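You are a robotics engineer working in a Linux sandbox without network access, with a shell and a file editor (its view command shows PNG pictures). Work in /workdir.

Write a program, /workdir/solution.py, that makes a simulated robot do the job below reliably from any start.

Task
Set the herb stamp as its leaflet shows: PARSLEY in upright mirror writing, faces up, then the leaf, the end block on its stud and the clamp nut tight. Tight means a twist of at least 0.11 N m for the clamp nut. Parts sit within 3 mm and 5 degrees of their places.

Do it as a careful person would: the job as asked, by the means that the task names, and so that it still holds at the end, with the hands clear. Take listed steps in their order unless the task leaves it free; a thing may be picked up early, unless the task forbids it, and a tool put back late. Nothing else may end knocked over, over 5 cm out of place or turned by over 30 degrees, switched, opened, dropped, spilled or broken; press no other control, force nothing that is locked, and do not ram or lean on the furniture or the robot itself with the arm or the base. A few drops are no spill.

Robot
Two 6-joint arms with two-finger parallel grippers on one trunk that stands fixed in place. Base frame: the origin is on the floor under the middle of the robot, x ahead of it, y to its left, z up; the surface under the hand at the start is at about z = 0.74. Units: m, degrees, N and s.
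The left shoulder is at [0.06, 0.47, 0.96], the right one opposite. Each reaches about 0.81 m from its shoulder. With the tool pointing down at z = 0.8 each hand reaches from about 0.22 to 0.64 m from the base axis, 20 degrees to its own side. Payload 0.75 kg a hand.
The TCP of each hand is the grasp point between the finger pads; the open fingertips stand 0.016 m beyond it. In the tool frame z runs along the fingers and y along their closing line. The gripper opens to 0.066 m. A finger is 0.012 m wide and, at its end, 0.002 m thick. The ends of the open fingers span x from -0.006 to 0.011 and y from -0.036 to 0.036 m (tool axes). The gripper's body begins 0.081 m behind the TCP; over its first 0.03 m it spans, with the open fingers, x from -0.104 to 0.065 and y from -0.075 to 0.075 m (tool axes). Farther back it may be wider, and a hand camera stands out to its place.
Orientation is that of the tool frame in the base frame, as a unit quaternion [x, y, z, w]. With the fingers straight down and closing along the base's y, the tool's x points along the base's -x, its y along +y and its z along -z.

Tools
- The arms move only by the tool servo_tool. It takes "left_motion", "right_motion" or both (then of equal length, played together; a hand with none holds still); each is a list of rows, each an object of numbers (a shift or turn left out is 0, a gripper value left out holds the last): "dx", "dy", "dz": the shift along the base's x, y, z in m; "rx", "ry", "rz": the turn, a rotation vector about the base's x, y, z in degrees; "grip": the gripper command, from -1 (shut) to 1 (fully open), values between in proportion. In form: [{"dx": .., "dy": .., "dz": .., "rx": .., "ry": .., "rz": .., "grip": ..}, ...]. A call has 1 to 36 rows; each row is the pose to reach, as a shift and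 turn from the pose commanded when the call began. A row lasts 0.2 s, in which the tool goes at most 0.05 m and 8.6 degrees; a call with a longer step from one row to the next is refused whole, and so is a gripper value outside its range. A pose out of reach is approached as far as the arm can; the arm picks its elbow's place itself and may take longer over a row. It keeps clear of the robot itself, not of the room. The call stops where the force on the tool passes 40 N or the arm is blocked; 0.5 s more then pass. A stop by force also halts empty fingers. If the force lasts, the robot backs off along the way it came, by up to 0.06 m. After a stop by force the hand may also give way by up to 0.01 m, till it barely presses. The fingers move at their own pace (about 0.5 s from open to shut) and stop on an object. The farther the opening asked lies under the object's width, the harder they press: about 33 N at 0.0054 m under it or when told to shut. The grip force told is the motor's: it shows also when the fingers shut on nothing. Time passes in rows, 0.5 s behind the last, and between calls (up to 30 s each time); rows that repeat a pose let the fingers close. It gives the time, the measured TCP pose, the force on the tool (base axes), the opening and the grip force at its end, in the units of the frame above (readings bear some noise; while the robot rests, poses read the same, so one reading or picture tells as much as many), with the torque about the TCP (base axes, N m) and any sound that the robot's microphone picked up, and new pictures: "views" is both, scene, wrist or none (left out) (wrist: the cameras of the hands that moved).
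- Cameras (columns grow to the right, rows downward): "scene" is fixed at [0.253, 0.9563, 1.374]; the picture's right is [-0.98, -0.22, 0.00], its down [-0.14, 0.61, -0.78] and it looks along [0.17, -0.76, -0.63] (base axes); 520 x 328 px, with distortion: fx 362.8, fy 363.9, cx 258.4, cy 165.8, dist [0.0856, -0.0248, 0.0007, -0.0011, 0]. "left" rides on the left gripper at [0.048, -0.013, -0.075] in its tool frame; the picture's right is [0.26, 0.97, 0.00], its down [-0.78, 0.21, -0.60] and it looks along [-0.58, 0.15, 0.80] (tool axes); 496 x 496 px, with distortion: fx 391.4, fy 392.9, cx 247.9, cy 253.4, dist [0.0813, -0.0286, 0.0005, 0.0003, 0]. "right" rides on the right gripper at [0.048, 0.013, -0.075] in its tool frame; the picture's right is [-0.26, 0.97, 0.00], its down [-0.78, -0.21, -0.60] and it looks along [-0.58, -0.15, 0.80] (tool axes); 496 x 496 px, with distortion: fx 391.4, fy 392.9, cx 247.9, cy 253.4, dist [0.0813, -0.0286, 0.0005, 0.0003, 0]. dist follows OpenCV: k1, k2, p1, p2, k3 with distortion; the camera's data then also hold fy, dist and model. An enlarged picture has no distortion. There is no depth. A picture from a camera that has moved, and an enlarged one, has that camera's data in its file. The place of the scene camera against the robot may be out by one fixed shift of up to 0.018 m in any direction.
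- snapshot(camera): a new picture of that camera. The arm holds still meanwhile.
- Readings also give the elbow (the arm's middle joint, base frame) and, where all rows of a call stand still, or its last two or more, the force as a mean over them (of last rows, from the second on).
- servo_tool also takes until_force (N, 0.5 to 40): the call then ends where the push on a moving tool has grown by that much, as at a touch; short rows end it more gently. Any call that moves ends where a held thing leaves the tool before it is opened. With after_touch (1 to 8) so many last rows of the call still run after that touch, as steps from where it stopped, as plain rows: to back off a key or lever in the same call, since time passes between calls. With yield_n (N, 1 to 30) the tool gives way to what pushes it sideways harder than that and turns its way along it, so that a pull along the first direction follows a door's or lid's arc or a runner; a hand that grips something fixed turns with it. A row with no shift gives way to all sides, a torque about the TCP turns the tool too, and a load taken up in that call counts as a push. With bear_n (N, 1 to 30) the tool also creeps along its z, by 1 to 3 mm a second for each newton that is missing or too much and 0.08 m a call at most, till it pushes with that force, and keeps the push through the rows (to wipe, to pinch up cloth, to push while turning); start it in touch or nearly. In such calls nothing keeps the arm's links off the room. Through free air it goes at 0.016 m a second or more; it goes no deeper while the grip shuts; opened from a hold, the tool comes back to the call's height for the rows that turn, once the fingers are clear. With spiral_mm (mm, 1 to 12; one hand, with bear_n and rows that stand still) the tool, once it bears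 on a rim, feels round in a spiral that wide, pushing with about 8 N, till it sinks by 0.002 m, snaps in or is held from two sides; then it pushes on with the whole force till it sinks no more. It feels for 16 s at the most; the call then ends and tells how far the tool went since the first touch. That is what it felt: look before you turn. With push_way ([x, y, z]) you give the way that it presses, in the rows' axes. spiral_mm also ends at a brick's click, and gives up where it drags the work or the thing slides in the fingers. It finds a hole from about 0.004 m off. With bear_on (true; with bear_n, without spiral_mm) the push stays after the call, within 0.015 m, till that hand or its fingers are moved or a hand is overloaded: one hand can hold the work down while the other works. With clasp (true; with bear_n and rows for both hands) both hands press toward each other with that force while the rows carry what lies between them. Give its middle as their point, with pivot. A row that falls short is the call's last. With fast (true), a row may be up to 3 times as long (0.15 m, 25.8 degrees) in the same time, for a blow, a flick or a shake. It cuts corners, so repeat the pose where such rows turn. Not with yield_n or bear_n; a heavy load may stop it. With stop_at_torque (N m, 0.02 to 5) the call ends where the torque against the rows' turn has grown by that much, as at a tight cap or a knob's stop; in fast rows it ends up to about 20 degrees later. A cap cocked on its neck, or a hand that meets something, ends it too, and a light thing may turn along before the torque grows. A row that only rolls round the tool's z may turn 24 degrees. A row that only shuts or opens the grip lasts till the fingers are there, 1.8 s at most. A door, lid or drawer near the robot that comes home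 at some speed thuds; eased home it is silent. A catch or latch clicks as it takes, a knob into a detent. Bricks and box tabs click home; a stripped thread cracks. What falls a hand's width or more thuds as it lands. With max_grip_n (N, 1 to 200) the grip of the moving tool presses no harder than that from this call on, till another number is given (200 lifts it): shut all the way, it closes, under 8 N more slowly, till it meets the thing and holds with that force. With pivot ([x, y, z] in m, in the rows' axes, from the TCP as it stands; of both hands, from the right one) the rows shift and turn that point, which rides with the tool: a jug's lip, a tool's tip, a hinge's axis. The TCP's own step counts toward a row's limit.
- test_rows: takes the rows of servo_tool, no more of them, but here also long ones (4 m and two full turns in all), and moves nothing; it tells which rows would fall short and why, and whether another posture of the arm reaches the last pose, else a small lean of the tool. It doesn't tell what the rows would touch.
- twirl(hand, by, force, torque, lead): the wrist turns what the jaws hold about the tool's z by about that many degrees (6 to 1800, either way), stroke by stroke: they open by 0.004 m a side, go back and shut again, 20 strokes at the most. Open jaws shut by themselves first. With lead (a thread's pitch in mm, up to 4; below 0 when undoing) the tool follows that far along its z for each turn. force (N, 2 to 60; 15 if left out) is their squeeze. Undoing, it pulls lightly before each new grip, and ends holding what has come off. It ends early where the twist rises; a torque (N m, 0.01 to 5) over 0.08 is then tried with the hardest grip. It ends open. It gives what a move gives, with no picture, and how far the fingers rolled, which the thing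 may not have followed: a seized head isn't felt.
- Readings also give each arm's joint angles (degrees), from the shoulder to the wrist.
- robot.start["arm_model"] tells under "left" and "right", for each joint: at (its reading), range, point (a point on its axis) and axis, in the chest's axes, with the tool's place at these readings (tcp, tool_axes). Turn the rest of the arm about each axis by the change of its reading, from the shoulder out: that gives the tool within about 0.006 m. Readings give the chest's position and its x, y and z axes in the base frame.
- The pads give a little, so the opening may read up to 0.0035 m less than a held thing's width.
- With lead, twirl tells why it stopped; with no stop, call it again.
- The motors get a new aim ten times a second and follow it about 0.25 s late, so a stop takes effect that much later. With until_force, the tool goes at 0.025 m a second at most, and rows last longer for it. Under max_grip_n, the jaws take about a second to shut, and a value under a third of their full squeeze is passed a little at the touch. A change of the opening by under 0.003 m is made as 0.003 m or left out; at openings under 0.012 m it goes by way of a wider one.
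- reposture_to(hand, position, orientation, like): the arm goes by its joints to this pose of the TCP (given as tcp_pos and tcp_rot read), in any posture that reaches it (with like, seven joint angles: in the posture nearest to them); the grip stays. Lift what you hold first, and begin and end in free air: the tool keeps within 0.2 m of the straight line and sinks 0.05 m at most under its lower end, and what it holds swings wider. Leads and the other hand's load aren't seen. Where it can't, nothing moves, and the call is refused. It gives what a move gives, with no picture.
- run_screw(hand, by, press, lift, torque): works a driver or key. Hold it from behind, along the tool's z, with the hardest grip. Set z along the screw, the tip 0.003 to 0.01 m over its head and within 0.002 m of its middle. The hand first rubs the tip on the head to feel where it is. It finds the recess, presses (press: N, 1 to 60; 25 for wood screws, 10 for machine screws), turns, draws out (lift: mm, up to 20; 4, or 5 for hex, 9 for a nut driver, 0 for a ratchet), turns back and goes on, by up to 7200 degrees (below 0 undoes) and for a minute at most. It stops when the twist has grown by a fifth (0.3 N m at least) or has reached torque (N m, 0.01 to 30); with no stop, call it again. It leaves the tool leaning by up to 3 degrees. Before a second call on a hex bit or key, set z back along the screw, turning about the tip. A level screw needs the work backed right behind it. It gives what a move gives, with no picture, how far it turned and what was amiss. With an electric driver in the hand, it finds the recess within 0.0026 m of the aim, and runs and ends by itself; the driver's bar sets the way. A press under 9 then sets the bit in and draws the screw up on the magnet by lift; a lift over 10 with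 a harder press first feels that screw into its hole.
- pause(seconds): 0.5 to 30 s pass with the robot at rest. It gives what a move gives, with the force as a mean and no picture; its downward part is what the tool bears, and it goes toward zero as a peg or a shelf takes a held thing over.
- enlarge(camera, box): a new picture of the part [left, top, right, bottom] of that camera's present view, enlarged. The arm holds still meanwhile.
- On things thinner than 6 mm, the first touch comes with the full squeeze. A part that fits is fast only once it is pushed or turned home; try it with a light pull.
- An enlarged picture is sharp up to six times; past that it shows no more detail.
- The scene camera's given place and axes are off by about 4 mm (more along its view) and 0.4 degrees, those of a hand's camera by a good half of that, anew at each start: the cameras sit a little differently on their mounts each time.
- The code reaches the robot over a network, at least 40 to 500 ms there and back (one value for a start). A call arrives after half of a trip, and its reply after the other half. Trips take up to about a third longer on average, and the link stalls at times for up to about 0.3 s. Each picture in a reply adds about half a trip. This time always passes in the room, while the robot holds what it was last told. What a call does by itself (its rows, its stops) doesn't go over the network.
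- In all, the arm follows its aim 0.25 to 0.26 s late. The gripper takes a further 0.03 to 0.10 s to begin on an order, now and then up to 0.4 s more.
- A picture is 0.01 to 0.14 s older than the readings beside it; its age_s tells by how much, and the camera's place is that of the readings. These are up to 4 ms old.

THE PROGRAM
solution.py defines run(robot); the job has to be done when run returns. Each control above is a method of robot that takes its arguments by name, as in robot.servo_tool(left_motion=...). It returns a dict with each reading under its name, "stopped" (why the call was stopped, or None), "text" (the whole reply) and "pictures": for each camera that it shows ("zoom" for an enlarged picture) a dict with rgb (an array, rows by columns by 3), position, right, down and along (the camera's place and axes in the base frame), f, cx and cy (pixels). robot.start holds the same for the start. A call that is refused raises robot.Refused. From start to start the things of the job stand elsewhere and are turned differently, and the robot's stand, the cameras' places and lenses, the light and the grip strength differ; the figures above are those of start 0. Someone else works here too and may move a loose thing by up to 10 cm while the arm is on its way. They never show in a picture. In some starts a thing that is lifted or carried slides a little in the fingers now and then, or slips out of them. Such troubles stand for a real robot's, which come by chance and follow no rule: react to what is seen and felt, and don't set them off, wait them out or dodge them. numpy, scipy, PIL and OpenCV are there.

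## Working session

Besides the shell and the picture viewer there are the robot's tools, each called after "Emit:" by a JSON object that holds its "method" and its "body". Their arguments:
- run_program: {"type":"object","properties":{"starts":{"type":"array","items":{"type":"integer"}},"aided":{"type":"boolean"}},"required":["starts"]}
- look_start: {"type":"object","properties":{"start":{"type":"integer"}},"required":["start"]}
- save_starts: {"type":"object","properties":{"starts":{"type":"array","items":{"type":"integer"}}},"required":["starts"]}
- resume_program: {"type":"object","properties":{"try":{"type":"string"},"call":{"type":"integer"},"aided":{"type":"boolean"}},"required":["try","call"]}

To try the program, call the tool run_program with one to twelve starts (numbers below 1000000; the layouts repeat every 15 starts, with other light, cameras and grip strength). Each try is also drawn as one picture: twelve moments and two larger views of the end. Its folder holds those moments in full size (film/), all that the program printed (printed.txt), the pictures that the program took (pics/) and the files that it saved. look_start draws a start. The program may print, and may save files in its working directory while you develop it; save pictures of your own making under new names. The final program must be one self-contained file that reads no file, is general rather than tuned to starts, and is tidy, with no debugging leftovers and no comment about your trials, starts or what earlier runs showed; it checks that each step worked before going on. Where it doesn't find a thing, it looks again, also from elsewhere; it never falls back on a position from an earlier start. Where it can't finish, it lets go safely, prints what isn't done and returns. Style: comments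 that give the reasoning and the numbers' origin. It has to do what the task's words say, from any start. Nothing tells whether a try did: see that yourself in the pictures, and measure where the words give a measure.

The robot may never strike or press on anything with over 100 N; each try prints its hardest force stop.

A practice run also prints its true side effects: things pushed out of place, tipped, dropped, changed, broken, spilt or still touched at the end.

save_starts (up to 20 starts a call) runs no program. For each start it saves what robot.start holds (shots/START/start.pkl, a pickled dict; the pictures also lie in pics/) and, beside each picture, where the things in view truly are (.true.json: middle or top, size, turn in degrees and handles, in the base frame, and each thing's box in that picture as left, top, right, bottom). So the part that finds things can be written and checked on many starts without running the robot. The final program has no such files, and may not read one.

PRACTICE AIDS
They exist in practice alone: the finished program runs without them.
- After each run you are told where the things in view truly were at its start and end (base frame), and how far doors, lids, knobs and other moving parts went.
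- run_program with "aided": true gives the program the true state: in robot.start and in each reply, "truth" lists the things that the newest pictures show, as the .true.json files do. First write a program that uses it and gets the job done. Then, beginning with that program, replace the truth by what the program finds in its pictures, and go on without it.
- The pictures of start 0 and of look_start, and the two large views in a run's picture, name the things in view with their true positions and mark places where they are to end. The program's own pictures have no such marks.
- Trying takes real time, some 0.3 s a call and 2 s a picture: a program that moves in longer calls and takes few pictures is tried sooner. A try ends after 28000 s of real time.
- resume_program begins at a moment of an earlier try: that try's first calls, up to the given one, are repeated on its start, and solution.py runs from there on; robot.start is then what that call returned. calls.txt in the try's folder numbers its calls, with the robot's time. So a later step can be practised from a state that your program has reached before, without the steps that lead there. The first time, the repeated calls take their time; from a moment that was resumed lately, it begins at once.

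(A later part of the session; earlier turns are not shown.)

```bash
cd /workdir; cat src/40_shapes* src/45_find*
```

```text
# ---------------------------------------------------------------------------------------------
# The shapes, measured in enlarged pictures. Each has its origin in the middle of its underside
# and the axes that it has in the finished stamp: x from the stud toward the P, y the letters' up.
# ---------------------------------------------------------------------------------------------

# Outlines of the raised faces as seen from above, in tenths of a millimetre; "|" begins a hole.
# T, F, V and B belong on the letter board and are here so that they aren't taken for others.
GLYPHS = {
    "P": "-51,71 -62,58 -68,39 -67,15 -59,-3 -46,-15 -24,-25 33,-25 33,-83 68,-83 68,83 -16,83 "
         "-39,78 | -31,40 -24,50 -9,55 33,55 33,3 -9,2 -16,4 -26,11 -31,18 -33,31",
    "A": "-18,84 -72,-84 -41,-84 -28,-40 28,-40 41,-84 72,-84 18,84 | 0,52 20,-14 -20,-14",
    "R": "71,83 -23,83 -45,75 -57,64 -62,53 -65,42 -65,29 -62,15 -56,4 -46,-7 -31,-13 -72,-83 "
         "-35,-83 1,-20 38,-20 38,-83 71,-83 | -29,44 -19,53 -9,55 38,55 38,8 -14,9 -22,12 -30,23",
    "S": "-41,78 -57,64 -63,55 -65,41 -33,37 -29,47 -23,53 -8,58 7,58 18,55 26,49 29,42 28,34 "
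         "25,28 16,22 -40,8 -54,1 -63,-9 -70,-23 -69,-45 -65,-58 -54,-70 -41,-77 -20,-83 17,-83 "
         "31,-80 49,-72 58,-65 65,-55 70,-39 37,-33 32,-45 25,-52 12,-57 -11,-57 -20,-56 -30,-51 "
         "-35,-45 -37,-37 -35,-28 -23,-17 31,-5 45,2 55,11 61,23 63,44 58,60 49,70 38,77 20,83 "
         "-15,84",
    "L": "62,83 26,83 26,-55 -62,-55 -62,-83 62,-83",
    "E": "-62,83 -62,55 32,55 32,14 -55,14 -55,-13 32,-13 32,-56 -68,-56 -68,-83 68,-83 68,83",
    "Y": "-72,83 -17,-14 -17,-83 17,-83 17,-14 72,83 37,83 0,13 -37,83",
    "leaf": "0,98 -22,82 -39,62 -51,37 -55,10 -51,-14 -43,-34 -29,-54 -8,-72 -8,-96 8,-96 8,-72 "
            "29,-54 43,-34 51,-14 55,10 51,37 39,62 22,82",
    "T": "-71,83 -71,55 -18,55 -18,-83 18,-83 18,55 71,55 71,83",
    "F": "-61,83 -61,55 26,55 26,5 -59,5 -59,-22 26,-22 26,-83 61,-83 61,83",
    "V": "-72,83 -16,-83 16,-83 72,83 38,83 0,-46 -38,83",
    "B": "71,83 -21,82 -41,77 -56,66 -62,50 -62,28 -52,12 -36,5 -54,-2 -67,-14 -72,-27 -71,-49 "
         "-66,-61 -58,-69 -46,-77 -19,-83 71,-83 | -36,-25 -27,-14 -12,-10 37,-11 37,-56 -18,-56 "
         "-30,-50 -36,-42 | -27,45 -18,53 -8,56 37,56 37,17 -13,17 -21,21 -27,29",
}


class Block:
    """A wooden block with a raised red face. With no name it is the bare block."""
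    stuff, symmetry, step, crease_trust = "wood", 180, 1.0, 0.3
    body, relief, rounding = 27.25, 2.5, 0.6
    low, high = np.array([-8.5, -11.0, 0.0]), np.array([8.5, 11.0, 29.75])

    def __init__(self, name=None):
        self.name = name
        self.face = np.zeros((240, 240), np.float32)
        if name is None:
            return
        rings = [np.array([p.split(",") for p in ring.split()], int)
                 for ring in GLYPHS[name].split("|")]
        cv2.fillPoly(self.face, [ring + 120 for ring in rings], 1.0)
        self.sides = []
        for number, ring in enumerate(rings):
            sign = np.sign(cv2.contourArea(ring.astype(np.float32), True)) * (-1 if number else 1)
            ring = np.c_[ring / 10, np.zeros(len(ring))]
            self.sides += [(a, b, sign * np.cross(unit(b - a), EZ))
                           for a, b in zip(ring, np.roll(ring, -1, 0))]
        self.outlines = {}

    def raised(self, xy):
        return sample(self.face, xy * 10 + 120)

    def behind_face(self, points, eye):
        way = (eye - points) / np.maximum(eye[2] - points[:, 2:], 1.0)
        rise = self.body + self.relief * np.linspace(0.2, 1, 5)[:, None, None] - points[:, 2:]
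        return (self.raised((points + way * rise)[..., :2]) > 0.5).any(0)

    def edges(self, eye, step):
        box = box_edges(self.low, (*self.high[:2], self.body), eye, step, self.rounding, 1.5)
        if self.name is None or eye[2] < self.body + self.relief:
            return box
        key = round(step, 1)
        if key not in self.outlines:
            self.outlines[key] = np.vstack([line_edge(*side, GLYPH, key) for side in self.sides])
        # Red meets wood at the top of a flank that faces away, and at the foot of one that shows.
        outline = self.outlines[key].copy()
        shows = ((eye - outline[:, :3]) * outline[:, 6:9]).sum(1) > 0
        outline[:, 2] = np.where(shows, self.body, self.body + self.relief)
        way = (eye - outline[:, :3]) / (eye[2] - outline[:, 2:3])
        beyond = outline[:, :3] + 0.5 * outline[:, 6:9] + way * (self.body - outline[:, 2:3])
        outline = outline[~self.behind_face(beyond, eye)]
        return np.vstack([box[~self.behind_face(box[:, :3], eye)], outline])


class EndBlock:
    name, stuff, symmetry, step, crease_trust = "end block", "steel", 180, 1.5, 0.5
    rounding, hole_x, hole = 0.8, -12.0, 4.75
    low, high = np.array([-26.0, -11.0, 0.0]), np.array([26.0, 11.0, 16.0])

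    def edges(self, eye, step):
        found = [box_edges(self.low, self.high, eye, step, self.rounding, 1.5)]
        for z, seen in ((0, eye[2] < -20), (self.high[2], eye[2] > self.high[2] + 20)):
            if seen:
                found.append(circle_edge(np.array([self.hole_x, 0, z]), self.hole, HOLE, step / 2))
        return np.vstack(found)


class Nut:
    stuff, symmetry, step, crease_trust = "brass", 1, 1.2, 0.5

    def __init__(self, name, radius, height, hole):
        self.name, self.radius, self.height, self.hole, self.bevel = name, radius, height, hole, 0.4
        self.low, self.high = np.array([-radius, -radius, 0]), np.array([radius, radius, height])

    def edges(self, eye, step):
        return np.vstack([cylinder_edges(0, self.radius, 0, self.height, self.bevel, eye, step),
                          circle_edge(EZ * self.height, self.hole, CREASE, step)])


class Holder:
    name, stuff, symmetry, step, crease_trust = "holder", "brass", 180, 2.0, 0.7
    half_length, half_width, rim, floor = 103.0, 19.0, 16.0, 8.0
    channel_x0, channel_x1, channel_half = -97.3, 93.0, 11.4
    stud_x, stud_radius, stud_top = -83.0, 4.0, 35.0
    low, high = np.array([-103.0, -19.0, 0.0]), np.array([103.0, 19.0, 16.0])

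    def edges(self, eye, step):
        size = np.array([self.half_length, self.half_width, self.rim])
        outer = box_edges(size * (-1, -1, 0), size, eye, step, trim=4.0)
        found = [outer[np.abs(outer[:, 5]) < 0.5]]
        ring = np.array([[self.channel_x0, -self.channel_half, 0], [self.channel_x1, -self.channel_half, 0],
                         [self.channel_x1, self.channel_half, 0], [self.channel_x0, self.channel_half, 0]])
        for a, b in zip(ring, np.roll(ring, -1, 0)):
            inward = np.cross(EZ, unit(b - a))
            # Only a wall that faces the eye makes edges: rim and floor have the same sheen.
            if (eye - a) @ inward > 0.04 * np.linalg.norm(eye - (a + b) / 2):
                found += [line_edge(a + EZ * z, b + EZ * z, inward, CREASE, step)
                          for z in (self.rim, self.floor)]
        found = np.vstack(found)
        reach = np.array([self.stud_radius, self.stud_radius, 0])
        foot = np.array([self.stud_x, 0, self.floor])
        found = found[~behind_box(found[:, :3], eye, foot - reach, foot + reach + EZ * (self.stud_top - self.floor))]
        stud = cylinder_edges(self.stud_x, self.stud_radius, self.floor, self.stud_top - 1, 0.5, eye, step / 2)
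        stud[:, 9] = STUD
        return np.vstack([found, stud[stud[:, 2] > self.floor + 1]])


BLOCKS = {name: Block(name) for name in GLYPHS}
BARE_BLOCK, END_BLOCK, HOLDER = Block(), EndBlock(), Holder()
# The clay extruder's thumb nuts look alike but are larger.
NUT, THUMB_NUT = Nut("clamp nut", 13.0, 12.0, 5.2), Nut("thumb nut", 14.0, 15.0, 5.2)


# ---------------------------------------------------------------------------------------------
# Finding things in pictures
# ---------------------------------------------------------------------------------------------

class Grid:
    """A level raster over the table: columns run along x, rows along y."""

    def __init__(self, low, high, scale):
        self.low, self.scale = np.array(low[:2], float), scale
        self.xy = np.dstack(np.meshgrid(*(np.arange(a, b + 1e-6, 1 / scale)
                                          for a, b in zip(low[:2], high[:2]))))

    def points(self, z):
        return np.dstack([self.xy, np.full(self.xy.shape[:2], z)])

    def cells(self, points):
        return (np.asarray(points)[..., :2] - self.low) * self.scale

    def lay(self, view, image, z):
        """The view's image, laid on the level z."""
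        shrink = view.scale_at(self.points(z).mean((0, 1))) / self.scale
        return sample(blur(image, 0.4 * shrink) if shrink > 1.5 else image, view.project(self.points(z)))


def around(point, radius, scale):
    return Grid(np.asarray(point[:2]) - radius, np.asarray(point[:2]) + radius, scale)


def paint(image, cells, value):
    cv2.fillConvexPoly(image, cv2.convexHull(np.round(cells).astype(np.int32)), float(value))


def correlation(a, b):
    a, b = a - a.mean(), b - b.mean()
    return float(a @ b / (np.linalg.norm(a) * np.linalg.norm(b) + 1e-6))


def face_likeness(view, block, pose):
    """How well the red in the picture matches the block's glyph, from -1 to 1."""
    spots = Grid((-8, -10.5), (8, 10.5), 3.0).points(block.body)
    red = block.behind_face(spots.reshape(-1, 3), apply(inverse(pose), view.eye))
    red = np.maximum(red.reshape(spots.shape[:2]), block.raised(spots[..., :2]))
    red = blur(red, 3.0 * max(1.0 / view.scale_at(pose[:3, 3]), 0.2))
    shown = view.shows(apply(pose, spots))
    if shown.mean() < 0.6:
        return 0.0
    return correlation(red[shown], sample(view.map("r-g"), view.project(apply(pose, spots)))[shown])


class FaceReader:
    """Tells which glyph a red patch is, by trying each in every turn."""
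    scale, radius, play = 1.5, 14, 2

    def __init__(self):
        self.tries = list(itertools.product(BLOCKS.values(), range(0, 360, 10)))
        spots = around((0, 0), self.radius, self.scale).xy
        turned = [spots @ turn(EZ * yaw)[:2, :2] for _, yaw in self.tries]
        self.glyphs = np.array([blur(block.raised(xy), 0.8) for (block, _), xy in zip(self.tries, turned)])
        self.tops = np.array([(np.abs(xy) < (8.5, 11.5)).all(2).ravel() for xy in turned], np.float32)

    def guesses(self, view, point):
        """The likeliest blocks and poses, for a glyph whose flanks' middle is about at point."""
        grid = around(point, self.radius + self.play, self.scale)
        windows = np.lib.stride_tricks.sliding_window_view(
            grid.lay(view, view.map("r-g"), point[2]), self.glyphs.shape[1:])
        flat = windows.reshape(-1, self.tops.shape[1])
        # Seen aslant, the red flanks widen the strokes.
        slant = (view.eye - point)[1::-1] / (view.eye[2] - point[2]) * Block.relief / 2 * self.scale
        glyphs = np.max([np.roll(self.glyphs, np.round(k * slant).astype(int), (1, 2))
                         for k in (-1, 0, 1)], 0).reshape(len(self.tries), -1)
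        area = self.tops.sum(1, keepdims=True)
        glyphs = unit(self.tops * (glyphs - (glyphs * self.tops).sum(1, keepdims=True) / area))
        spread = self.tops @ flat.T ** 2 - (self.tops @ flat.T) ** 2 / area
        scores = glyphs @ flat.T / np.sqrt(np.maximum(spread, 0) + 0.1)
        taken = []
        for k in np.argsort(-scores.max(1)):
            block, yaw = self.tries[k]
            if scores[k].max() < max(0.5, scores.max() - 0.12) or len(taken) == 3:
                return
            if not any(block is b and abs(wrap(yaw - y)) < 45 for b, y in taken):
                taken.append((block, yaw))
                row, column = np.unravel_index(scores[k].argmax(), windows.shape[:2])
                x, y = point[:2] + np.array([column, row]) / self.scale - self.play
                yield block, frame(turn(EZ * yaw), (x, y, point[2] - Block.body - Block.relief / 2))

    def standing_blocks(self, view):
        """Fits of the blocks that stand face up in the view."""
        found = []
        for pixels in blobs(view.map("red") * view.clear > 0.35):
            point = view.on_level(pixels.mean(0), TABLE + 30)
            size = np.ptp(view.on_level(pixels, TABLE + 30), axis=0)[:2]
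            if not 9 < size.max() < 34 or view.eye[2] - point[2] < 0.5 * np.linalg.norm(view.eye - point):
                continue
            # The middle of a glyph's convex hull is close to the middle of its block.
            hull = cv2.moments(cv2.convexHull(pixels.astype(np.float32)))
            if hull["m00"] < 20:
                continue
            point = view.on_level(np.array([hull["m10"], hull["m01"]]) / hull["m00"], TABLE + 30)
            fits = []
            for block, pose in self.guesses(view, point):
                patch = view.patch(point - 12 * EZ, 34, np.clip(1.5 * view.scale_at(point), 2, 4))
                fits.append(fit_shape(patch, block, pose, (10, 10, 8, 3, 3, 10), reach=4.0))
                fits[-1].merit = face_likeness(view, block, fits[-1].pose)
            found += sorted(fits, key=lambda fit: -fit.merit)[:1]
        return found


def edge_field(rgb):
    """The picture's edges, as cosine and sine of twice their direction, at most 1 strong."""
    colour = np.log(blur(rgb, 0.8) + 20) @ CHANNELS
    dx, dy = (cv2.Sobel(colour, -1, *d) / 4 for d in ((1, 0), (0, 1)))
    field = np.dstack([(dx * dx - dy * dy).sum(2), (2 * dx * dy).sum(2)])
    return field / ((dx * dx + dy * dy).sum(2, keepdims=True) + 0.07 ** 2)


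def shown_on(view, grid, z):
    """Where the view shows the level z, and steeply enough to be of use."""
    way = unit(view.eye - grid.points(z))
    return cv2.erode(grid.lay(view, view.clear, z), disc(2)) * ramp(way[..., 2], 0.45, 0.6)


def search(view, shape, rest, near, radius, count, taken=()):
    """The poses (rest, turned and shifted) near a point where the view best shows the top face."""
    edges = shape.edges(apply(inverse(rest), 1e4 * EZ), 0.5)
    points, outward = apply(rest, edges[:, :3]), edges[:, 6:9] @ rest[:3, :3].T
    z = np.median(points[:, 2])
    level = (np.abs(points[:, 2] - z) < 1) & (edges[:, 9] != HOLE)
    points, outward = points[level] * (1, 1, 0), outward[level]
    reach = np.linalg.norm(points, axis=1).max()
    rough = around(near, radius + reach + 8, 0.2)
    shown = rough.xy[shown_on(view, rough, z) > 0.3]
    if len(shown) < 20:
        return []
    grid = Grid(shown.min(0) - 15, shown.max(0) + 15, 0.7 if reach < 50 else 0.4)
    # The top has its outline's edges, is of the right stuff, and is plain within.
    field = edge_field(grid.lay(view, view.rgb, z))
    fill = 0.4 * (grid.lay(view, view.map(shape.stuff), z) - 1) - 0.4 * np.linalg.norm(field, axis=2)
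    maps = cv2.split(np.dstack([field, fill + 0.15]) * shown_on(view, grid, z)[..., None])
    half, scores = int(reach * grid.scale) + 2, []
    yaws = np.arange(0, shape.symmetry, np.degrees(2.5 / grid.scale / reach))
    for yaw in yaws:
        cells = np.round((points @ turn(EZ * yaw).T)[:, :2] * grid.scale).astype(np.int32) + half
        angle = 2 * (np.arctan2(outward[:, 1], outward[:, 0]) + np.radians(yaw))
        cosine, sine, inside = np.zeros((3, 2 * half + 1, 2 * half + 1), np.float32)
        np.add.at(cosine, (cells[:, 1], cells[:, 0]), np.cos(angle) / len(cells))
        np.add.at(sine, (cells[:, 1], cells[:, 0]), np.sin(angle) / len(cells))
        paint(inside, cells, 1)
        inside = cv2.erode(inside, disc(2))
        scores.append(sum(cv2.filter2D(image, -1, kernel, borderType=cv2.BORDER_CONSTANT)
                          for image, kernel in zip(maps, (cosine, sine, inside / inside.sum()))))
    best, turns, found = np.max(scores, 0), np.argmax(scores, 0), []
    best[np.linalg.norm(grid.xy - near[:2], axis=2) > radius] = 0
    for point in taken:
        best[np.linalg.norm(grid.xy - point[:2], axis=2) < 18] = 0
    while len(found) < count and best.max() > 0.2:
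        cell = np.unravel_index(best.argmax(), best.shape)
        found.append(frame(turn(EZ * yaws[turns[cell]]), (*grid.xy[cell], 0)) @ rest)
        best[np.linalg.norm(grid.xy - grid.xy[cell], axis=2) < 6] = 0
    return found


def resting(shape, up, level=TABLE):
    """The shape's pose over the origin when its direction up points upward."""
    R = turn(swing(up, EZ) if up[2] > -0.5 else 180 * EX)
    box = corners(shape.low, shape.high) @ R.T
    return frame(R, (*-box.mean(0)[:2], level - box[:, 2].min()))


def middle_of(shape, pose):
    return apply(pose, (shape.low + shape.high) / 2)


def close_up(view, shape, pose, margin=15):
    """The part of the view round the shape, enlarged so that its edges are a few pixels wide."""
    middle = middle_of(shape, pose)
    if shape is HOLDER:
        return view
    return view.patch(middle, np.linalg.norm(shape.high - shape.low) / 2 + margin,
                      np.clip(1.5 * view.scale_at(middle), 1.5, 4.5))


def track(view, shape, pose, slack, radius, screens=()):
    """The best fit of a shape that may have shifted by up to radius from that pose."""
    patch, middle = close_up(view, shape, pose, radius + 8), middle_of(shape, pose)
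    edges, _ = seen_edges(patch, shape, pose, 1.5 * shape.step, screens)
    starts = [pose]
    if len(edges) >= 12:
        points, _, normal = edges_in_picture(patch, pose, edges)
        twice = np.c_[normal[:, 0] ** 2 - normal[:, 1] ** 2, 2 * normal.prod(1)]
        field = blur(edge_field(patch.rgb) * patch.clear[..., None], 1.5)
        across = turn(swing(view.pose[:3, 2], middle - view.eye)) @ view.pose[:3, :2]
        shifts = around((0, 0), radius, 1.6).xy.reshape(-1, 2) @ across.T
        scores = (sample(field, patch.project(points + shifts[:, None])) * twice).sum((1, 2))
        for _ in range(3):
            best = shifts[scores.argmax()]
            scores[np.linalg.norm(shifts - best, axis=1) < 2.5] = -np.inf
            starts.append(shift(*best) @ pose)
    fits = [fit_shape(patch, shape, start, slack, pose, screens=screens) for start in starts]
    return max(fits, key=lambda fit: fit.support * min(fit.seen, 0.5 + 0.2 * fit.seen))
```

```bash
cd /workdir; cat src/50_arm* src/60_hand* src/65*
```

```text
# ---------------------------------------------------------------------------------------------
# The arms
# ---------------------------------------------------------------------------------------------

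DOWN = np.diag([-1.0, 1.0, -1.0])
# Link lengths and joint ranges from robot.start["arm_model"]. The joints are: base, shoulder,
# elbow, forearm roll, wrist pitch and tool roll, the three rolls signed alike for both arms.
ELBOW, FOREARM, HAND = np.array([59.55, 0.0, 300.0]), 300.0, 199.8
UPPER_ARM = np.linalg.norm(ELBOW)
STRAIGHT = turn(EY * 90)
JOINT_LOW = np.array([-172, -100, 22, -110, 6, -172])
JOINT_HIGH = np.array([172, 71, 170, 110, 124, 172])
FULL_OPENING = 66.0


def tool(position, yaw, lean=(0, 0, 0)):
    """Fingers down with the camera looking toward yaw, then leant by that rotation vector."""
    return frame(turn(lean) @ turn(EZ * yaw) @ DOWN, position)


def backed(T, distance):
    return T @ shift(z=-distance)


def yaw_of(T):
    upright = turn(swing(T[:3, 2], -EZ)) @ T[:3, :3]
    return heading(-upright[:, 0])


class Arm:
    """One arm. It moves by its joints, as each has its own dead band to be made up for."""

    def __init__(self, robot, side):
        self.robot, self.side = robot, side
        model = robot.start["arm_model"][side]
        self.shoulder = 1000 * (np.array(robot.start["chest position"]) + model["point"][1])
        self.signs = np.array([model["axis"][0][2], 1, 1, model["axis"][0][2], 1, model["axis"][0][2]])
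        # A joint comes to rest short of its command by sag + friction when it has gone up, and
        # by sag - friction when it has gone down. Both are learnt from move to move.
        self.lags = np.array([[0, 0.33], [-0.5, 0.68], [-0.3, 0.45], [0, 0.12], [-0.3, 0.12], [0, 0.3]])
        self.doubt = np.tile(np.diag([0.3 ** 2, 0.08 ** 2]), (6, 1, 1))
        # What has to be added to the joints' readings to give their true angles.
        self.offsets = np.zeros(6)
        self.read(robot.start)
        self.forget_command()

    def forward(self, q):
        R = turn(EZ * q[0]) @ turn(EY * q[1])
        p = self.shoulder + R @ ELBOW
        R = R @ turn(EY * (q[2] - 90))
        p = p + R[:, 0] * FOREARM
        R = R @ turn(EX * q[3]) @ turn(EY * q[4]) @ turn(EX * q[5])
        return frame(R @ STRAIGHT, p + R[:, 0] * HAND)

    def backward(self, T):
        """The joint angles for that pose, or None beyond the arm's length."""
        wrist = T[:3, 3] - HAND * T[:3, 2] - self.shoulder
        out, far = np.hypot(*wrist[:2]), np.linalg.norm(wrist)
        if not 50 < far < UPPER_ARM + FOREARM:
            return None
        rise = np.arctan2(wrist[2], out) + np.arccos(
            (UPPER_ARM ** 2 + far ** 2 - FOREARM ** 2) / (2 * UPPER_ARM * far))
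        shoulder = np.degrees(np.arctan2(ELBOW[2], ELBOW[0]) - rise)
        pitch = heading((out - UPPER_ARM * np.cos(rise), UPPER_ARM * np.sin(rise) - wrist[2]))
        hand = (turn(EZ * heading(wrist)) @ turn(EY * pitch)).T @ T[:3, :3] @ STRAIGHT.T
        return np.array([heading(wrist), shoulder, pitch + 90 - shoulder,
                         heading((-hand[2, 0], hand[1, 0])),
                         heading((hand[0, 0], np.hypot(hand[0, 1], hand[0, 2]))),
                         heading((hand[0, 2], hand[0, 1]))])

    def spare(self, T):
        """How many degrees the tightest joint has left at that pose; below 0 out of reach."""
        q = self.backward(T)
        if q is None:
            return -99.0
        return float(np.minimum(q - self.offsets - JOINT_LOW, JOINT_HIGH - q + self.offsets).min())

    def bearing(self, point):
        return heading(point[:2] - self.shoulder[:2])

    def read(self, reply):
        """The angles read to 0.1 degree only; the TCP's place, read to 0.1 mm, refines them."""
        q = np.delete(reply[self.side + "_joint angles"], 2) * self.signs
        here = self.forward(q)[:3, 3]
        slope = np.stack([self.forward(q + 0.01 * e)[:3, 3] - here for e in np.eye(6)], 1) * 100
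        miss = 1000 * np.array(reply[self.side + "_tcp_pos"]) - here
        self.joints = q + slope.T @ np.linalg.solve(slope @ slope.T + 9 * np.eye(3), miss)
        self.pose = self.forward(self.joints + self.offsets)
        self.opening = 1000 * reply[self.side + "_gripper_width"]
        self.twist = reply[self.side + "_torque"][2]
        self.reply = reply

    def call(self, control, **arguments):
        try:
            self.read(control(**arguments))
        except self.robot.Refused as refusal:
            raise Trouble(str(refusal)) from refusal

    def forget_command(self):
        """The robot has set its command itself: after a stop, to where the arm is."""
        self.command, self.aim, self.sure = self.forward(self.joints), self.pose, False

    def renew_command(self):
        """Rows go on from the last command, but this call takes a pose in the base frame.
        It needs free air."""
        T = self.forward(self.joints + self.lags[:, 0])
        self.call(self.robot.reposture_to, hand=self.side, position=(T[:3, 3] / 1000).tolist(),
                  orientation=Rotation.from_matrix(T[:3, :3]).as_quat().tolist(),
                  like=list(self.reply[self.side + "_joint angles"]))
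        self.command, self.aim, self.sure = T, self.pose, True

    def route(self, start, end, pace):
        """Poses about pace apart. They swing round the shoulder, so they stay within reach."""
        ends = []
        for T in (start, end):
            out = T[:3, 3] - self.shoulder
            back = turn(-EZ * heading(out))
            roll = self.backward(T)[5]
            ends.append(np.r_[heading(out), np.hypot(*out[:2]), T[2, 3],
                              wrap(yaw_of(T) - heading(out) + roll) - roll,
                              back @ swing(-EZ, T[:3, 2])])
        change = ends[1] - ends[0]
        length = np.linalg.norm([np.radians(change[0]) * max(e[1] for e in ends), *change[1:3]])
        angle = abs(change[0] + change[3]) + np.linalg.norm(change[4:]) + 0.5 * abs(change[0])
        count = int(max(length / pace, angle / min(7.0, pace), 1) + 0.999)
        # The last step is split, as the soft arm overshoots when it is stopped abruptly.
        for k in [*range(1, count), *([count - 0.4, count - 0.1] if length > 12 else []), count]:
            bearing, out, z, yaw, *lean = ends[0] + change * k / count
            about = turn(EZ * bearing)
            place = self.shoulder * (1, 1, 0) + about @ (out, 0, z)
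            yield tool(place, bearing + yaw, about @ lean)

    def passable(self, *poses):
        """Whether the route through the poses stays within reach and needs no wrist flip."""
        if min(self.spare(T) for T in poses) < -4:
            return False
        route = [poses[0]] + [T for a, b in zip(poses, poses[1:]) for T in self.route(a, b, 40)]
        if min(self.spare(T) for T in route[1:]) < min(0.5, self.spare(poses[0])):
            return False
        return np.abs(np.diff([self.backward(T) for T in route], axis=0)).max() < 35

    def move(self, *targets, pace=30.0, opening=None, touching=False, **options):
        """Goes through the targets. While touching, it goes on from its last aim, which may lie
        inside what it touches, and learns nothing from where it ends."""
        start, before = (self.aim if touching else self.pose), self.joints
        last, way, commands = self.backward(start), np.zeros(6), []
        for target in targets:
            for T in self.route(start, target, pace):
                q = self.backward(T)
                way = np.where(np.abs(q - last) > 0.04, np.sign(q - last), way)
                last = np.where(np.abs(q - last) > 0.04, q, last)
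                resting = q - self.offsets + self.lags[:, 0]
                commands.append(resting + way * self.lags[:, 1])
            start = target
        pushed = commands[-1]
        # Taking the push off again stops the joints from creeping on.
        commands += [pushed] * 2 + [pushed if touching else resting]
        self.aim = start
        stopped = self.send([self.forward(c) for c in commands], opening, **options)
        # A miss of over a centimetre is no dead band: the robot has changed its command.
        self.sure &= touching or np.linalg.norm(self.pose[:3, 3] - start[:3, 3]) < 12
        if self.sure and not touching:
            self.learn(pushed - self.joints, self.joints - before, way)
        return stopped

    def learn(self, lag, went, way):
        """One Kalman step for each joint that was driven to the edge of its dead band."""
        self.doubt[:, 0, 0] += np.minimum(0.015 * np.abs(went).max(), 0.25) ** 2 + 0.01 ** 2
        self.doubt[:, 1, 1] += 0.01 ** 2
        for j in np.flatnonzero(way):
            row = np.array([1.0, way[j]])
            gain = self.doubt[j] @ row / (row @ self.doubt[j] @ row + 0.12 ** 2)
            self.lags[j] += gain * np.clip(lag[j] - row @ self.lags[j], -1, 1)
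            self.doubt[j] -= np.outer(gain, row @ self.doubt[j])
        self.lags[:, 1] = np.clip(self.lags[:, 1], 0.03, 1.2)

    def send(self, poses, opening=None, views="none", **options):
        """Commands the poses, a row each, and returns why the robot stopped, if it did."""
        steps, last = [], self.command
        for T in poses:
            # A row may go 50 mm and 8.6 degrees at most.
            spin = rotvec_of(T[:3, :3] @ last[:3, :3].T)
            count = int(max(np.linalg.norm(T[:3, 3] - last[:3, 3]) / 48, np.linalg.norm(spin) / 8.3)) + 1
            steps += [frame(turn(spin * k / count) @ last[:3, :3],
                            last[:3, 3] + (T[:3, 3] - last[:3, 3]) * k / count)
                      for k in range(1, count + 1)]
            last = T
        while steps:
            # Twenty rows keep a call's whole turn below 180 degrees.
            part, steps = steps[:20], steps[20:]
            rows = [dict(zip(("dx", "dy", "dz", "rx", "ry", "rz"), map(float, np.r_[
                (T[:3, 3] - self.command[:3, 3]) / 1000, rotvec_of(T[:3, :3] @ self.command[:3, :3].T)])))
                for T in part]
            if opening is not None:
                rows[0]["grip"] = 2 * opening / FULL_OPENING - 1
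            self.call(self.robot.servo_tool, **{self.side + "_motion": rows},
                      views="none" if steps else views, **options)
            self.command = part[-1]
            if self.reply["stopped"]:
                self.forget_command()
                return self.reply["stopped"]
        return None

    def roll(self, to, sink=0.0, **options):
        """Turns the last joint alone to that angle; the others stay where their friction holds them."""
        angle = to - self.backward(self.command)[5]
        shares = np.linspace(0, 1, int(abs(angle) / 8) + 2)[1:]
        stopped = self.send([self.command @ frame(turn(EZ * angle * share), EZ * sink * share)
                             for share in (*shares, 1, 1)], **options)
        self.aim = self.pose
        return stopped

    def grip(self, opening, **options):
        self.send([self.command] * 3, opening, **options)


# ---------------------------------------------------------------------------------------------
# The hand and its camera
# ---------------------------------------------------------------------------------------------

# A finger's outline in the tool's axes, measured in the hand's pictures, y from its inner face:
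# the corners of its tip, and the directions of the two edges that run back from there.
TIP_NEAR, TIP_FAR = np.array([9.1, 0.1, 16.5]), np.array([-0.7, 0.0, 16.2])
TIP_OUTER = TIP_NEAR + (0, 1.6, 0)
BACK_NEAR, BACK_FAR = np.array([0.21, 0.40, -1.0]), np.array([-0.35, 0.10, -1.0])
# The underside of a carried thing clears the blocks on the board and in the holder (38 mm).
CARRY = TABLE + 52
# At this height the hand passes over everything on the table, and sees a good part of it.
HIGH = TABLE + 240
# From this far back along the tool, a thing shows whole between the open fingers.
HOVER = 55.0


def on_both_fingers(points, opening):
    return [(np.asarray(points, float) + (0, opening / 2, 0)) * (1, side, 1) for side in (1, -1)]


class OpenFingers:
    step, crease_trust = 1.0, 1.0

    def edges(self, eye, step):
        one = np.vstack([line_edge(TIP_NEAR - EX, TIP_FAR + EX, -EY, RIM, 0.7),
                         line_edge(TIP_OUTER + 3 * BACK_NEAR, TIP_OUTER + 18 * BACK_NEAR, EX, RIM, 1),
                         line_edge(TIP_FAR + 2 * BACK_FAR, TIP_FAR + 30 * BACK_FAR, -EY, RIM, 2)])
        one[:, 1] += FULL_OPENING / 2
        return np.vstack([one, one * (1, -1, 1, 1, -1, 1, 1, -1, 1, 1)])


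class Hand(Arm):
    """An arm with its camera."""

    def __init__(self, robot, side):
        super().__init__(robot, side)
        camera = robot.start["pictures"][side]
        axes = np.array([camera["right"], camera["down"], camera["along"]]).T
        self.mount = inverse(self.pose) @ frame(Rotation.from_matrix(axes).as_matrix(),
                                                1000 * np.array(camera["position"]))
        self.f, self.centre, self.size = camera["f"], (camera["cx"], camera["cy"]), camera["rgb"].shape[1::-1]
        lens = [np.array([[self.f, 0, camera["cx"]], [0, fy, camera["cy"]], [0, 0, 1]])
                for fy in (camera.get("fy", self.f), self.f)]
        self.straighten = cv2.initUndistortRectifyMap(
            lens[0], np.array(camera.get("dist", np.zeros(5))), None, lens[1], self.size, cv2.CV_32FC1)
        self.inside = cv2.erode(cv2.remap(np.ones(self.size[::-1], np.float32), *self.straighten,
                                          cv2.INTER_NEAREST), disc(2), borderValue=0)
        self.gains = np.ones(3, np.float32)
        # The thing in the fingers, its pose in the tool's axes, and the grasp that it was taken in.
        self.held, self.hold, self.grasp = None, None, None
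        # By how much the pads give, and how often the hand has been stopped on its way.
        self.give, self.bumps = 1.0, 0

    @property
    def empty(self):
        """Whether the shut fingers hold nothing: the thinnest part is 12 mm thick."""
        return self.opening < 8

    def shut(self):
        self.grip(0)

    def go(self, *targets, **options):
        if not self.passable(self.pose, *targets):
            raise Trouble("a pose is out of reach")
        if stopped := self.move(*targets, **options):
            self.bumps += not self.empty
            raise Trouble(stopped)

    def close_in(self, target, tolerance):
        """Corrects the pose a few times, till it is within the tolerances along the tool's axes."""
        for _ in range(5):
            miss = inverse(self.pose) @ target
            if (np.abs(miss[:3, 3]) < tolerance).all() and angle_between(miss[:3, 2], EZ) < 1.5:
                return
            self.go(target)

    def back_off(self, opening):
        self.grip(opening)
        self.go(backed(self.pose, 20), backed(self.pose, HOVER), pace=15)

    def raised(self, T):
        """The pose, lifted till a held thing or the empty fingertips pass over all that lies about."""
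        if self.held:
            lack = CARRY - apply(T @ self.hold, self.held.corners)[:, 2].min()
        else:
            lack = CARRY + 15 - apply(T, TIP_FAR)[2]
        return shift(z=max(lack, 0)) @ T

    def tucked(self, T):
        """The pose high up and close in, in line with T, from which the arm gets anywhere."""
        bearing, roll = self.bearing(T[:3, 3]), np.clip(self.backward(T)[5], -160, 160)
        return tool(self.shoulder * (1, 1, 0) + turn(EZ * bearing) @ (360, 0, HIGH), bearing - roll)

    def travel(self, target, opening=None):
        """Goes to the target from free air. It stays low only between two low poses, which lie
        among the job's flat parts: the clay extruder beside them is tall."""
        if self.spare(target) < 0.5:
            raise Trouble("a pose is out of reach")
        for _ in range(2):
            if not self.sure:
                self.renew_command()
            high = [int(T[2, 3] > HIGH - 40) for T in (self.pose, target)]
            start, end = self.raised(self.pose), self.raised(target)
            tucked = [self.tucked(self.pose), self.tucked(target)]
            ways = [[start, end]] * (high[0] == high[1] and not self.bumps) + [
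                [start, *tucked[high[0]:2 - high[1]], end], [start, *tucked, end], tucked]
            ways = [[T for T in way if min(np.linalg.norm(T - U) for U in (self.pose, target)) > 3] + [target]
                    for way in ways]
            way = next((way for way in ways if self.passable(self.pose, *way)), None)
            if way is None:
                raise Trouble("there is no way to a pose")
            self.go(*way, opening=opening)
            if self.sure:
                return

    def clear_of_fingers(self, opening, margin=2):
        """Which pixels show the room."""
        hidden, lens = np.zeros(self.size[::-1], np.uint8), View(None, self.f, self.centre, self.mount, None)
        outline = [TIP_NEAR, TIP_FAR, TIP_OUTER, TIP_OUTER + 75 * BACK_NEAR, TIP_FAR + 75 * BACK_FAR,
                   TIP_FAR + 75 * BACK_FAR + (20, 25, 0)]
        for finger in on_both_fingers(outline, opening):
            cv2.fillConvexPoly(hidden, cv2.convexHull(np.round(lens.project(finger)).astype(np.int32)), 1)
        return self.inside * (1 - cv2.dilate(hidden, disc(margin)))

    def shoot(self):
        """A picture without distortion, with the joints' readings and the opening at the time."""
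        self.send([self.command], views="wrist")
        rgb = self.reply["pictures"][self.side]["rgb"].astype(np.float32)
        return np.clip(cv2.remap(rgb, *self.straighten, cv2.INTER_CUBIC), 0, 255), self.joints, self.opening

    def develop(self, shot):
        rgb, joints, opening = shot
        view = View(rgb * self.gains, self.f, self.centre,
                    self.forward(joints + self.offsets) @ self.mount, self.clear_of_fingers(opening))
        view.hand, view.joints = self, joints
        return view

    def look(self):
        return self.develop(self.shoot())

    def calibrate_camera(self, shots):
        """Takes the white balance from the grey table and the camera's seat from the open fingers.

        In the mean of several pictures the room blurs away and the fingers stay sharp."""
        mean = np.mean([shot[0] for shot in shots], axis=0)
        table = np.median(mean[:self.size[1] // 2][self.clear_of_fingers(FULL_OPENING, 20)[:self.size[1] // 2] > 0], axis=0)
        self.gains = (table.mean() / table).astype(np.float32)
        view, fingers = View(mean, self.f, self.centre, self.mount, self.inside), OpenFingers()
        light = blur(np.log(mean.mean(2) + 10), 2.0)

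        def contrast(pose):
            _, uv, normal = edges_in_picture(view, pose, edges)
            return np.tanh(2 * (sample(light, uv + 3 * normal) - sample(light, uv - 3 * normal))).sum()

        # The seat differs by a few millimetres from the one that is told.
        edges, span = fingers.edges(None, None), np.arange(-9, 9.1, 1.0)
        tries = (frame(None, self.mount[:3, :3] @ d) for d in itertools.product(span, span, span[::3]))
        fit = fit_shape(view, fingers, max(tries, key=contrast), (5, 5, 5, 0.2, 0.2, 0.2), reach=6.0)
        self.mount = inverse(fit.pose) @ self.mount
        return fit.support > 0.5


class Calibration:
    """Finds what the joints' readings are off by, from blocks that were seen from several places.

    A block that has not moved must come out at one place, at its known height, in every view."""
    # The task gives 2 to 6 degrees for the hand; most of that is in the wrist's soft joints.
    spread = np.array([1.2, 1.0, 1.0, 3.0, 3.0, 1.5])

    def __init__(self, hands):
        self.hands, self.sightings = hands, []

    def add(self, view, fit, landmark):
        top = apply(fit.pose, EZ * Block.body)
        self.sightings.append((view.hand, view.joints, apply(inverse(view.pose), top), landmark))

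    def solve(self):
        landmarks = list(dict.fromkeys(sighting[3] for sighting in self.sightings))
        size = 12 + 3 * len(landmarks)
        for width in (30.0, 10.0, 4.0, 3.0, 3.0):
            places, slopes, sharpness = [], [], []
            for hand, joints, seen, _ in self.sightings:
                q = joints + hand.offsets
                camera = hand.forward(q) @ hand.mount
                places.append(apply(camera, seen))
                slopes.append(np.stack([apply(hand.forward(q + 0.01 * e) @ hand.mount, seen) - places[-1]
                                        for e in np.eye(6)], 1) * 100)
                # A block's direction is known far better than its distance.
                way, far = unit(places[-1] - camera[:3, 3]), np.linalg.norm(seen)
                along = np.outer(way, way)
                sharpness.append((np.eye(3) - along) / (0.6 + 0.002 * far) + along / (0.6 + 0.02 * far))
            middles = {mark: np.median([p for p, s in zip(places, self.sightings) if s[3] == mark], axis=0)
                       for mark in landmarks} if width == 30.0 else middles
            normal, pull = np.zeros((size, size)), np.zeros(size)

            def count(rows, miss):
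                weight = 1 / (1 + miss @ miss / width ** 2)
                normal[...] += weight * rows.T @ rows
                pull[...] -= weight * rows.T @ miss

            for (hand, _, _, mark), place, slope, sharp in zip(self.sightings, places, slopes, sharpness):
                rows, h, m = np.zeros((3, size)), 6 * self.hands.index(hand), 12 + 3 * landmarks.index(mark)
                rows[:, h:h + 6], rows[:, m:m + 3] = slope, -np.eye(3)
                count(sharp @ rows, sharp @ (place - middles[mark]))
            for k, mark in enumerate(landmarks):
                level, doubt = mark.level
                count(np.eye(size)[None, 14 + 3 * k] / doubt, (middles[mark][2:] - level - Block.body) / doubt)
            prior = np.r_[1 / self.spread ** 2, 1 / self.spread ** 2, np.full(size - 12, 1e-6)]
            pull[:12] -= prior[:12] * np.r_[self.hands[0].offsets, self.hands[1].offsets]
            covariance = np.linalg.inv(normal + np.diag(prior))
            step = covariance @ pull
            for k, hand in enumerate(self.hands):
                hand.offsets = hand.offsets + step[6 * k:6 * k + 6]
                hand.offset_doubt = covariance[6 * k:6 * k + 6, 6 * k:6 * k + 6]
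            middles = {mark: middles[mark] + step[12 + 3 * k:15 + 3 * k] for k, mark in enumerate(landmarks)}
        return middles
```

```bash
cd /workdir; cat src/70_bench*
```

```text
# ---------------------------------------------------------------------------------------------
# What lies where on the table
# ---------------------------------------------------------------------------------------------

class Thing:
    """A thing and where it was last seen. level is the height that it stands on, and its doubt."""

    def __init__(self, shape, level=(TABLE, 0.5)):
        self.shape, self.name, self.level, self.pose = shape, shape.name, level, None
        self.corners, self.seat = corners(shape.low, shape.high), None
        # A fallen block's glyph can't be read, so it is followed as a bare block.
        self.model, self.lost, self.in_place = shape, True, False

    def seen_at(self, fit):
        self.model, self.lost = fit.shape, False
        self.pose = shift(*fit.pose[:3, 3]) if isinstance(fit.shape, Nut) else settled(fit.shape, fit.pose)

    @property
    def upright(self):
        return self.pose[2, 2] > 0.9

    @property
    def middle(self):
        return middle_of(self.shape, self.pose)

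    def box(self, margin=0.0):
        return apply(self.pose, corners(self.shape.low - margin, self.shape.high + margin))


class Floor:
    """Where the table is bare but for the known things: it is grey and has no sharp edges."""
    grid = Grid((200, -620), (880, 740), 0.5)

    def __init__(self, views, things):
        votes, voters = 0, 1e-6
        for view in views:
            hidden = np.zeros(self.grid.xy.shape[:2], np.float32)
            for thing in things:
                if view.shows(thing.box()).any():
                    paint(hidden, self.grid.cells(view.on_level(view.project(thing.box(7)), TABLE)), 1)
            light = view.map("light")
            marked = np.abs(blur(light, 1.0) - blur(light, 3.0)) > 0.035
            marked |= np.abs(view.map("r-g")) + np.abs(view.map("g-b")) > 0.3
            marked = cv2.dilate((marked * cv2.erode(view.clear, disc(8))).astype(np.float32), disc(4))
            bare = (self.grid.lay(view, marked, TABLE) < 0.2) | (hidden > 0)
            weight = cv2.erode(shown_on(view, self.grid, TABLE), disc(4)) * (1 - 0.99 * hidden)
            votes, voters = votes + weight * bare, voters + weight
        # Smooth patches within a thing's outline are cut off from the table by that outline.
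        bare = cv2.morphologyEx((votes / voters > 0.4).astype(np.uint8), cv2.MORPH_OPEN, disc(3))
        self.bare = np.zeros_like(bare)
        self.bare[tuple(max(blobs(bare), key=len).T[::-1])] = 1
        # Specks are streaks in the table's surface, or shadows.
        for pixels in blobs(1 - self.bare):
            if len(pixels) < 450 * self.grid.scale ** 2:
                self.bare[tuple(pixels.T[::-1])] = 1

    def heights(self, things):
        """How high each cell is built over. The board is the highest of the unnamed low things."""
        heights = (1 - self.bare.astype(np.float32)) * 14
        for thing in sorted(things, key=lambda thing: thing.box()[:, 2].max()):
            paint(heights, self.grid.cells(thing.box()), thing.box()[:, 2].max() - TABLE)
        return heights

    def room(self, things):
        """How far each cell is from anything on the table."""
        free = (self.heights(things) == 0).astype(np.uint8)
        return cv2.distanceTransform(free, cv2.DIST_L2, 5) / self.grid.scale


def settled(shape, pose):
    """The pose, set level about its middle if the thing rests on a face, as it mostly does."""
    axis = np.argmax(np.abs(pose[2, :3]))
    tilt = swing(pose[:3, axis] * np.sign(pose[2, axis]), EZ)
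    if np.linalg.norm(tilt) > 10:
        return pose
    middle = middle_of(shape, pose)
    return frame(turn(tilt), middle) @ shift(*-middle) @ pose


def colour_merit(view, shape, pose):
    """Whether the shape covers the right stuff. A fallen block must also have no glyph on top,
    and stand out from what it lies on, as the letter board's pockets are of its size and colour."""
    box = apply(pose, corners(shape.low + 3, shape.high - 3))
    shares = np.array(list(itertools.product((0.05, 1), repeat=4)))
    top = view.project(shares @ box[np.argsort(box[:, 2])[4:]] / shares.sum(1, keepdims=True) + 3 * EZ)
    stuff = view.map(shape.stuff)
    merit = ramp(sample(stuff, np.vstack([top, view.project(box)])).mean(), 0.15, 0.4)
    if shape is not BARE_BLOCK:
        return merit
    ring = view.project(apply(pose, corners(shape.low - 4, shape.high + 4)))
    ring = cv2.convexHull(ring.astype(np.float32))[:, 0]
    lighter = np.median(sample(view.map("light"), top)) - np.median(sample(view.map("light"), ring))
    stands_out = max(ramp(sample(stuff, ring).mean(), 0.8, 0.5), ramp(lighter, 0.1, 0.3))
    return merit * stands_out * ramp(sample(view.map("red"), top).mean(), 0.2, 0.08)


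def with_face_at_red_end(view, pose):
    """Of a lying block's two ends, the face is at the one that shows red, else at the hidden one."""
    def redness(pose):
        relief = Grid((-6, -8), (6, 8), 1.0).points(Block.body + Block.relief - 0.5).reshape(-1, 3)
        hidden = behind_box(relief, apply(inverse(pose), view.eye), Block.low, (*Block.high[:2], Block.body))
        return (sample(view.map("red"), view.project(apply(pose, relief[~hidden]))) - 0.1).sum()

    up = pose[2, :3]
    return max(pose, pose @ shift(z=Block.body / 2) @ frame(turn(180 * up)) @ shift(z=-Block.body / 2), key=redness)


def end_for_end(pose):
    return pose @ frame(turn(180 * EZ))


def right_way_round(view, fit):
    """The leaf and the S look much the same when turned end for end, but not from close by."""
    if fit.shape.name in ("leaf", "S"):
        other = fit_shape(close_up(view, fit.shape, fit.pose), fit.shape, end_for_end(fit.pose),
                          (2, 2, 2, 1, 1, 2), reach=3.0)
        return max(fit, other, key=lambda fit: fit.by_kind[GLYPH] + 5 * face_likeness(view, fit.shape, fit.pose))
    return fit


class Bench:
    """The things of the job, the look-alikes near them, and how to tell each in a view."""
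    # The blocks on the letter board stand in pockets, about 8 mm above the table.
    in_pockets = ("T", "F", "V", "B")
    good_merit = 0.68

    def __init__(self):
        self.reader = FaceReader()
        self.blocks = {name: Thing(block, (TABLE + 8, 4.0) if name in self.in_pockets else (TABLE, 0.5))
                       for name, block in BLOCKS.items()}
        self.holder, self.end_block, self.nut = Thing(HOLDER), Thing(END_BLOCK), Thing(NUT)
        self.parts = [self.blocks[name] for name in (*"PARSLEY", "leaf")] + [self.end_block, self.nut]
        self.thumb_nuts, self.floor = [], None
        # Where each part belongs, in the holder's axes. The blocks close up from the far end.
        for k, block in enumerate(self.parts[:8]):
            block.seat = shift(HOLDER.channel_x1 - (2 * k + 1) * Block.high[0], 0, HOLDER.floor)
        self.end_block.seat = shift(HOLDER.stud_x - END_BLOCK.hole_x, 0, HOLDER.floor)
        self.nut.seat = shift(HOLDER.stud_x, 0, HOLDER.floor + END_BLOCK.high[2])

    def known(self, *but):
        things = [*self.blocks.values(), self.holder, self.end_block, self.nut, *self.thumb_nuts]
        return [thing for thing in things if thing.pose is not None and thing not in but]

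    def standing(self, view):
        if view.blocks is None:
            view.blocks = [fit for fit in self.reader.standing_blocks(view) if fit.merit > 0.88]
        return view.blocks

    def sightings(self, view, thing, near, radius, fallen):
        """Fits of what may be the thing within radius of near, each with a merit from 0 to 1."""
        shape, ups = thing.shape, [EZ]
        taken = [other.middle for other in self.thumb_nuts]
        if isinstance(shape, Block) and not fallen:
            return [fit for fit in self.standing(view) if fit.shape is shape]
        if shape is HOLDER and self.parts[0].in_place:
            return self.filled_holders(view)
        if isinstance(shape, Block):
            taken += [middle_of(fit.shape, fit.pose) for fit in self.standing(view)]
            taken += [other.middle for other in self.known(thing, self.holder) if not other.lost]
            shape, ups = BARE_BLOCK, [EX, EY, -EZ]
        elif fallen:
            ups = [EY] if shape is END_BLOCK else []
        found = [self.examine(view, shape, pose) for up in ups
                 for pose in search(view, shape, resting(shape, up), near, radius, 5, taken)]
        return [fit for fit in found if fit.merit > self.good_merit]

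    def filled_holders(self, view):
        """A holder with blocks in it no longer looks like one, but they tell where it is."""
        found = []
        for fit in self.standing(view):
            block = self.blocks[fit.shape.name]
            if block.in_place:
                pose = settled(HOLDER, fit.pose @ inverse(block.seat))
                found.append(track(view, HOLDER, pose, (6, 6, 3, 1, 1, 4), 8, self.screens(self.holder, pose)))
                found[-1].merit = found[-1].support * ramp(found[-1].seen, 0.1, 0.3)
        return found

    def examine(self, view, shape, pose):
        """Fits a shape that the search has proposed, and judges it."""
        patch, far = close_up(view, shape, pose), np.linalg.norm(pose[:3, 3] - view.eye)
        slack = (0.1 * far,) * 3 + (2, 2, 10)
        fit = fit_shape(patch, shape, pose, slack, reach=5.0 + 2.0 * (far < 200))
        if shape in (HOLDER, END_BLOCK) and fit.support > 0.4:
            other = fit_shape(patch, shape, end_for_end(fit.pose), slack, reach=3.0)
            fit = max(fit, other, key=lambda fit: fit.by_kind[STUD] + fit.by_kind[HOLE])
        # A thing of another size comes out at a wrong height, by a share of its distance.
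        fit.raised = (middle_of(shape, fit.pose) - middle_of(shape, pose))[2] / far
        fit.merit = (fit.support * colour_merit(patch, shape, fit.pose) * ramp(fit.seen, 0.3, 0.55)
                     * ramp(fit.raised, 0.25, 0.12) * ramp(fit.raised, -0.09, -0.05))
        if shape is BARE_BLOCK and abs(pose[2, 2]) < 0.5:
            fit.pose = with_face_at_red_end(patch, fit.pose)
        return fit

    def find(self, thing, views, near, radius, postures=(False, True)):
        """Sets the thing's pose from the best sighting in the views, and tells if there was one."""
        for fallen in postures:
            groups = []
            for view in views:
                for fit in self.sightings(view, thing, near, radius, fallen):
                    fit.view = view
                    group = next((g for g in groups if flat_distance(g[0].pose[:3, 3], fit.pose[:3, 3]) < 28), None)
                    groups.append([fit]) if group is None else group.append(fit)
            groups = [(self.weigh(thing, group), group) for group in groups]
            weight, group = max(groups, key=lambda pair: pair[0], default=(0, None))
            if weight > self.good_merit:
                self.note(thing, max(group, key=lambda fit: fit.merit * (1 + fit.seen)))
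                return True
        return False

    def weigh(self, thing, group):
        weight = max(fit.merit for fit in group) + 0.03 * (len({fit.view for fit in group}) - 1)
        if thing is self.nut:
            # The thumb nuts are wider and taller, so they seem 3 to 9 % nearer than they are.
            weight -= 0.2 * ramp(np.median([fit.raised for fit in group]), 0.02, 0.08)
        return weight

    def note(self, thing, fit):
        thing.seen_at(fit)
        for part in self.parts:
            if part.in_place:
                part.pose = self.holder.pose @ part.seat

    def screens(self, thing, holder_pose=None):
        """The parts in the holder, which may hide some of it and of each other."""
        if thing is not self.holder and not thing.in_place:
            return []
        pose = self.holder.pose if holder_pose is None else holder_pose
        return [(part.shape, pose @ part.seat) for part in self.parts if part.in_place and part is not thing]

    def follow(self, view, thing, radius, screens=()):
        """Brings the pose of a thing up to date that is expected within radius of where it was."""
        fit = track(view, thing.model, thing.pose, (radius, radius, radius / 2, 1, 1, radius / 2), radius,
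                    [*screens, *self.screens(thing)])
        if fit.support > 0.68 and fit.seen > 0.06:
            self.note(thing, right_way_round(view, fit))
            return True
        return self.find(thing, [view], thing.middle, 120)

    def sits(self, view, part):
        """Whether the view shows the part in its place. The task allows 3 mm; the channel itself
        keeps a part's turn within 4 degrees. The nut can be off only by its height."""
        seat = self.holder.pose @ part.seat
        slack = (0.5, 0.5, 3, 0.5, 0.5, 0.5) if part is self.nut else (3, 3, 0.3, 0.5, 0.5, 3)
        fit = track(view, part.shape, seat, slack, 3, self.screens(part))
        error = inverse(seat) @ fit.pose
        return fit.support > 0.5 and np.linalg.norm(error[:3, 3]) < 2.3 and abs(heading(error[:3, 0])) < 6

    def on_stud(self, nut):
        place = apply(inverse(self.holder.pose), nut.pose[:3, 3])
        return flat_distance(place, nut.seat[:3, 3]) < 8 and HOLDER.rim < place[2] < HOLDER.stud_top + 1

    def stray(self, due):
        """A part, other than the one that is due, that lies in the holder or so close to it that
        the fingers would meet it. Those that were set last come out first."""
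        for part in self.parts[::-1]:
            spots = apply(inverse(self.holder.pose), np.vstack([part.box(), part.middle]))
            if part is not due and not part.in_place and (np.abs(spots[:, :2]) < HOLDER.high[:2] + 8).all(1).any():
                return part
        return None

    def note_thumb_nut(self, pose):
        self.thumb_nuts.append(Thing(THUMB_NUT))
        self.thumb_nuts[-1].seen_at(Fit(THUMB_NUT, shift(*pose[:2, 3], TABLE)))
```

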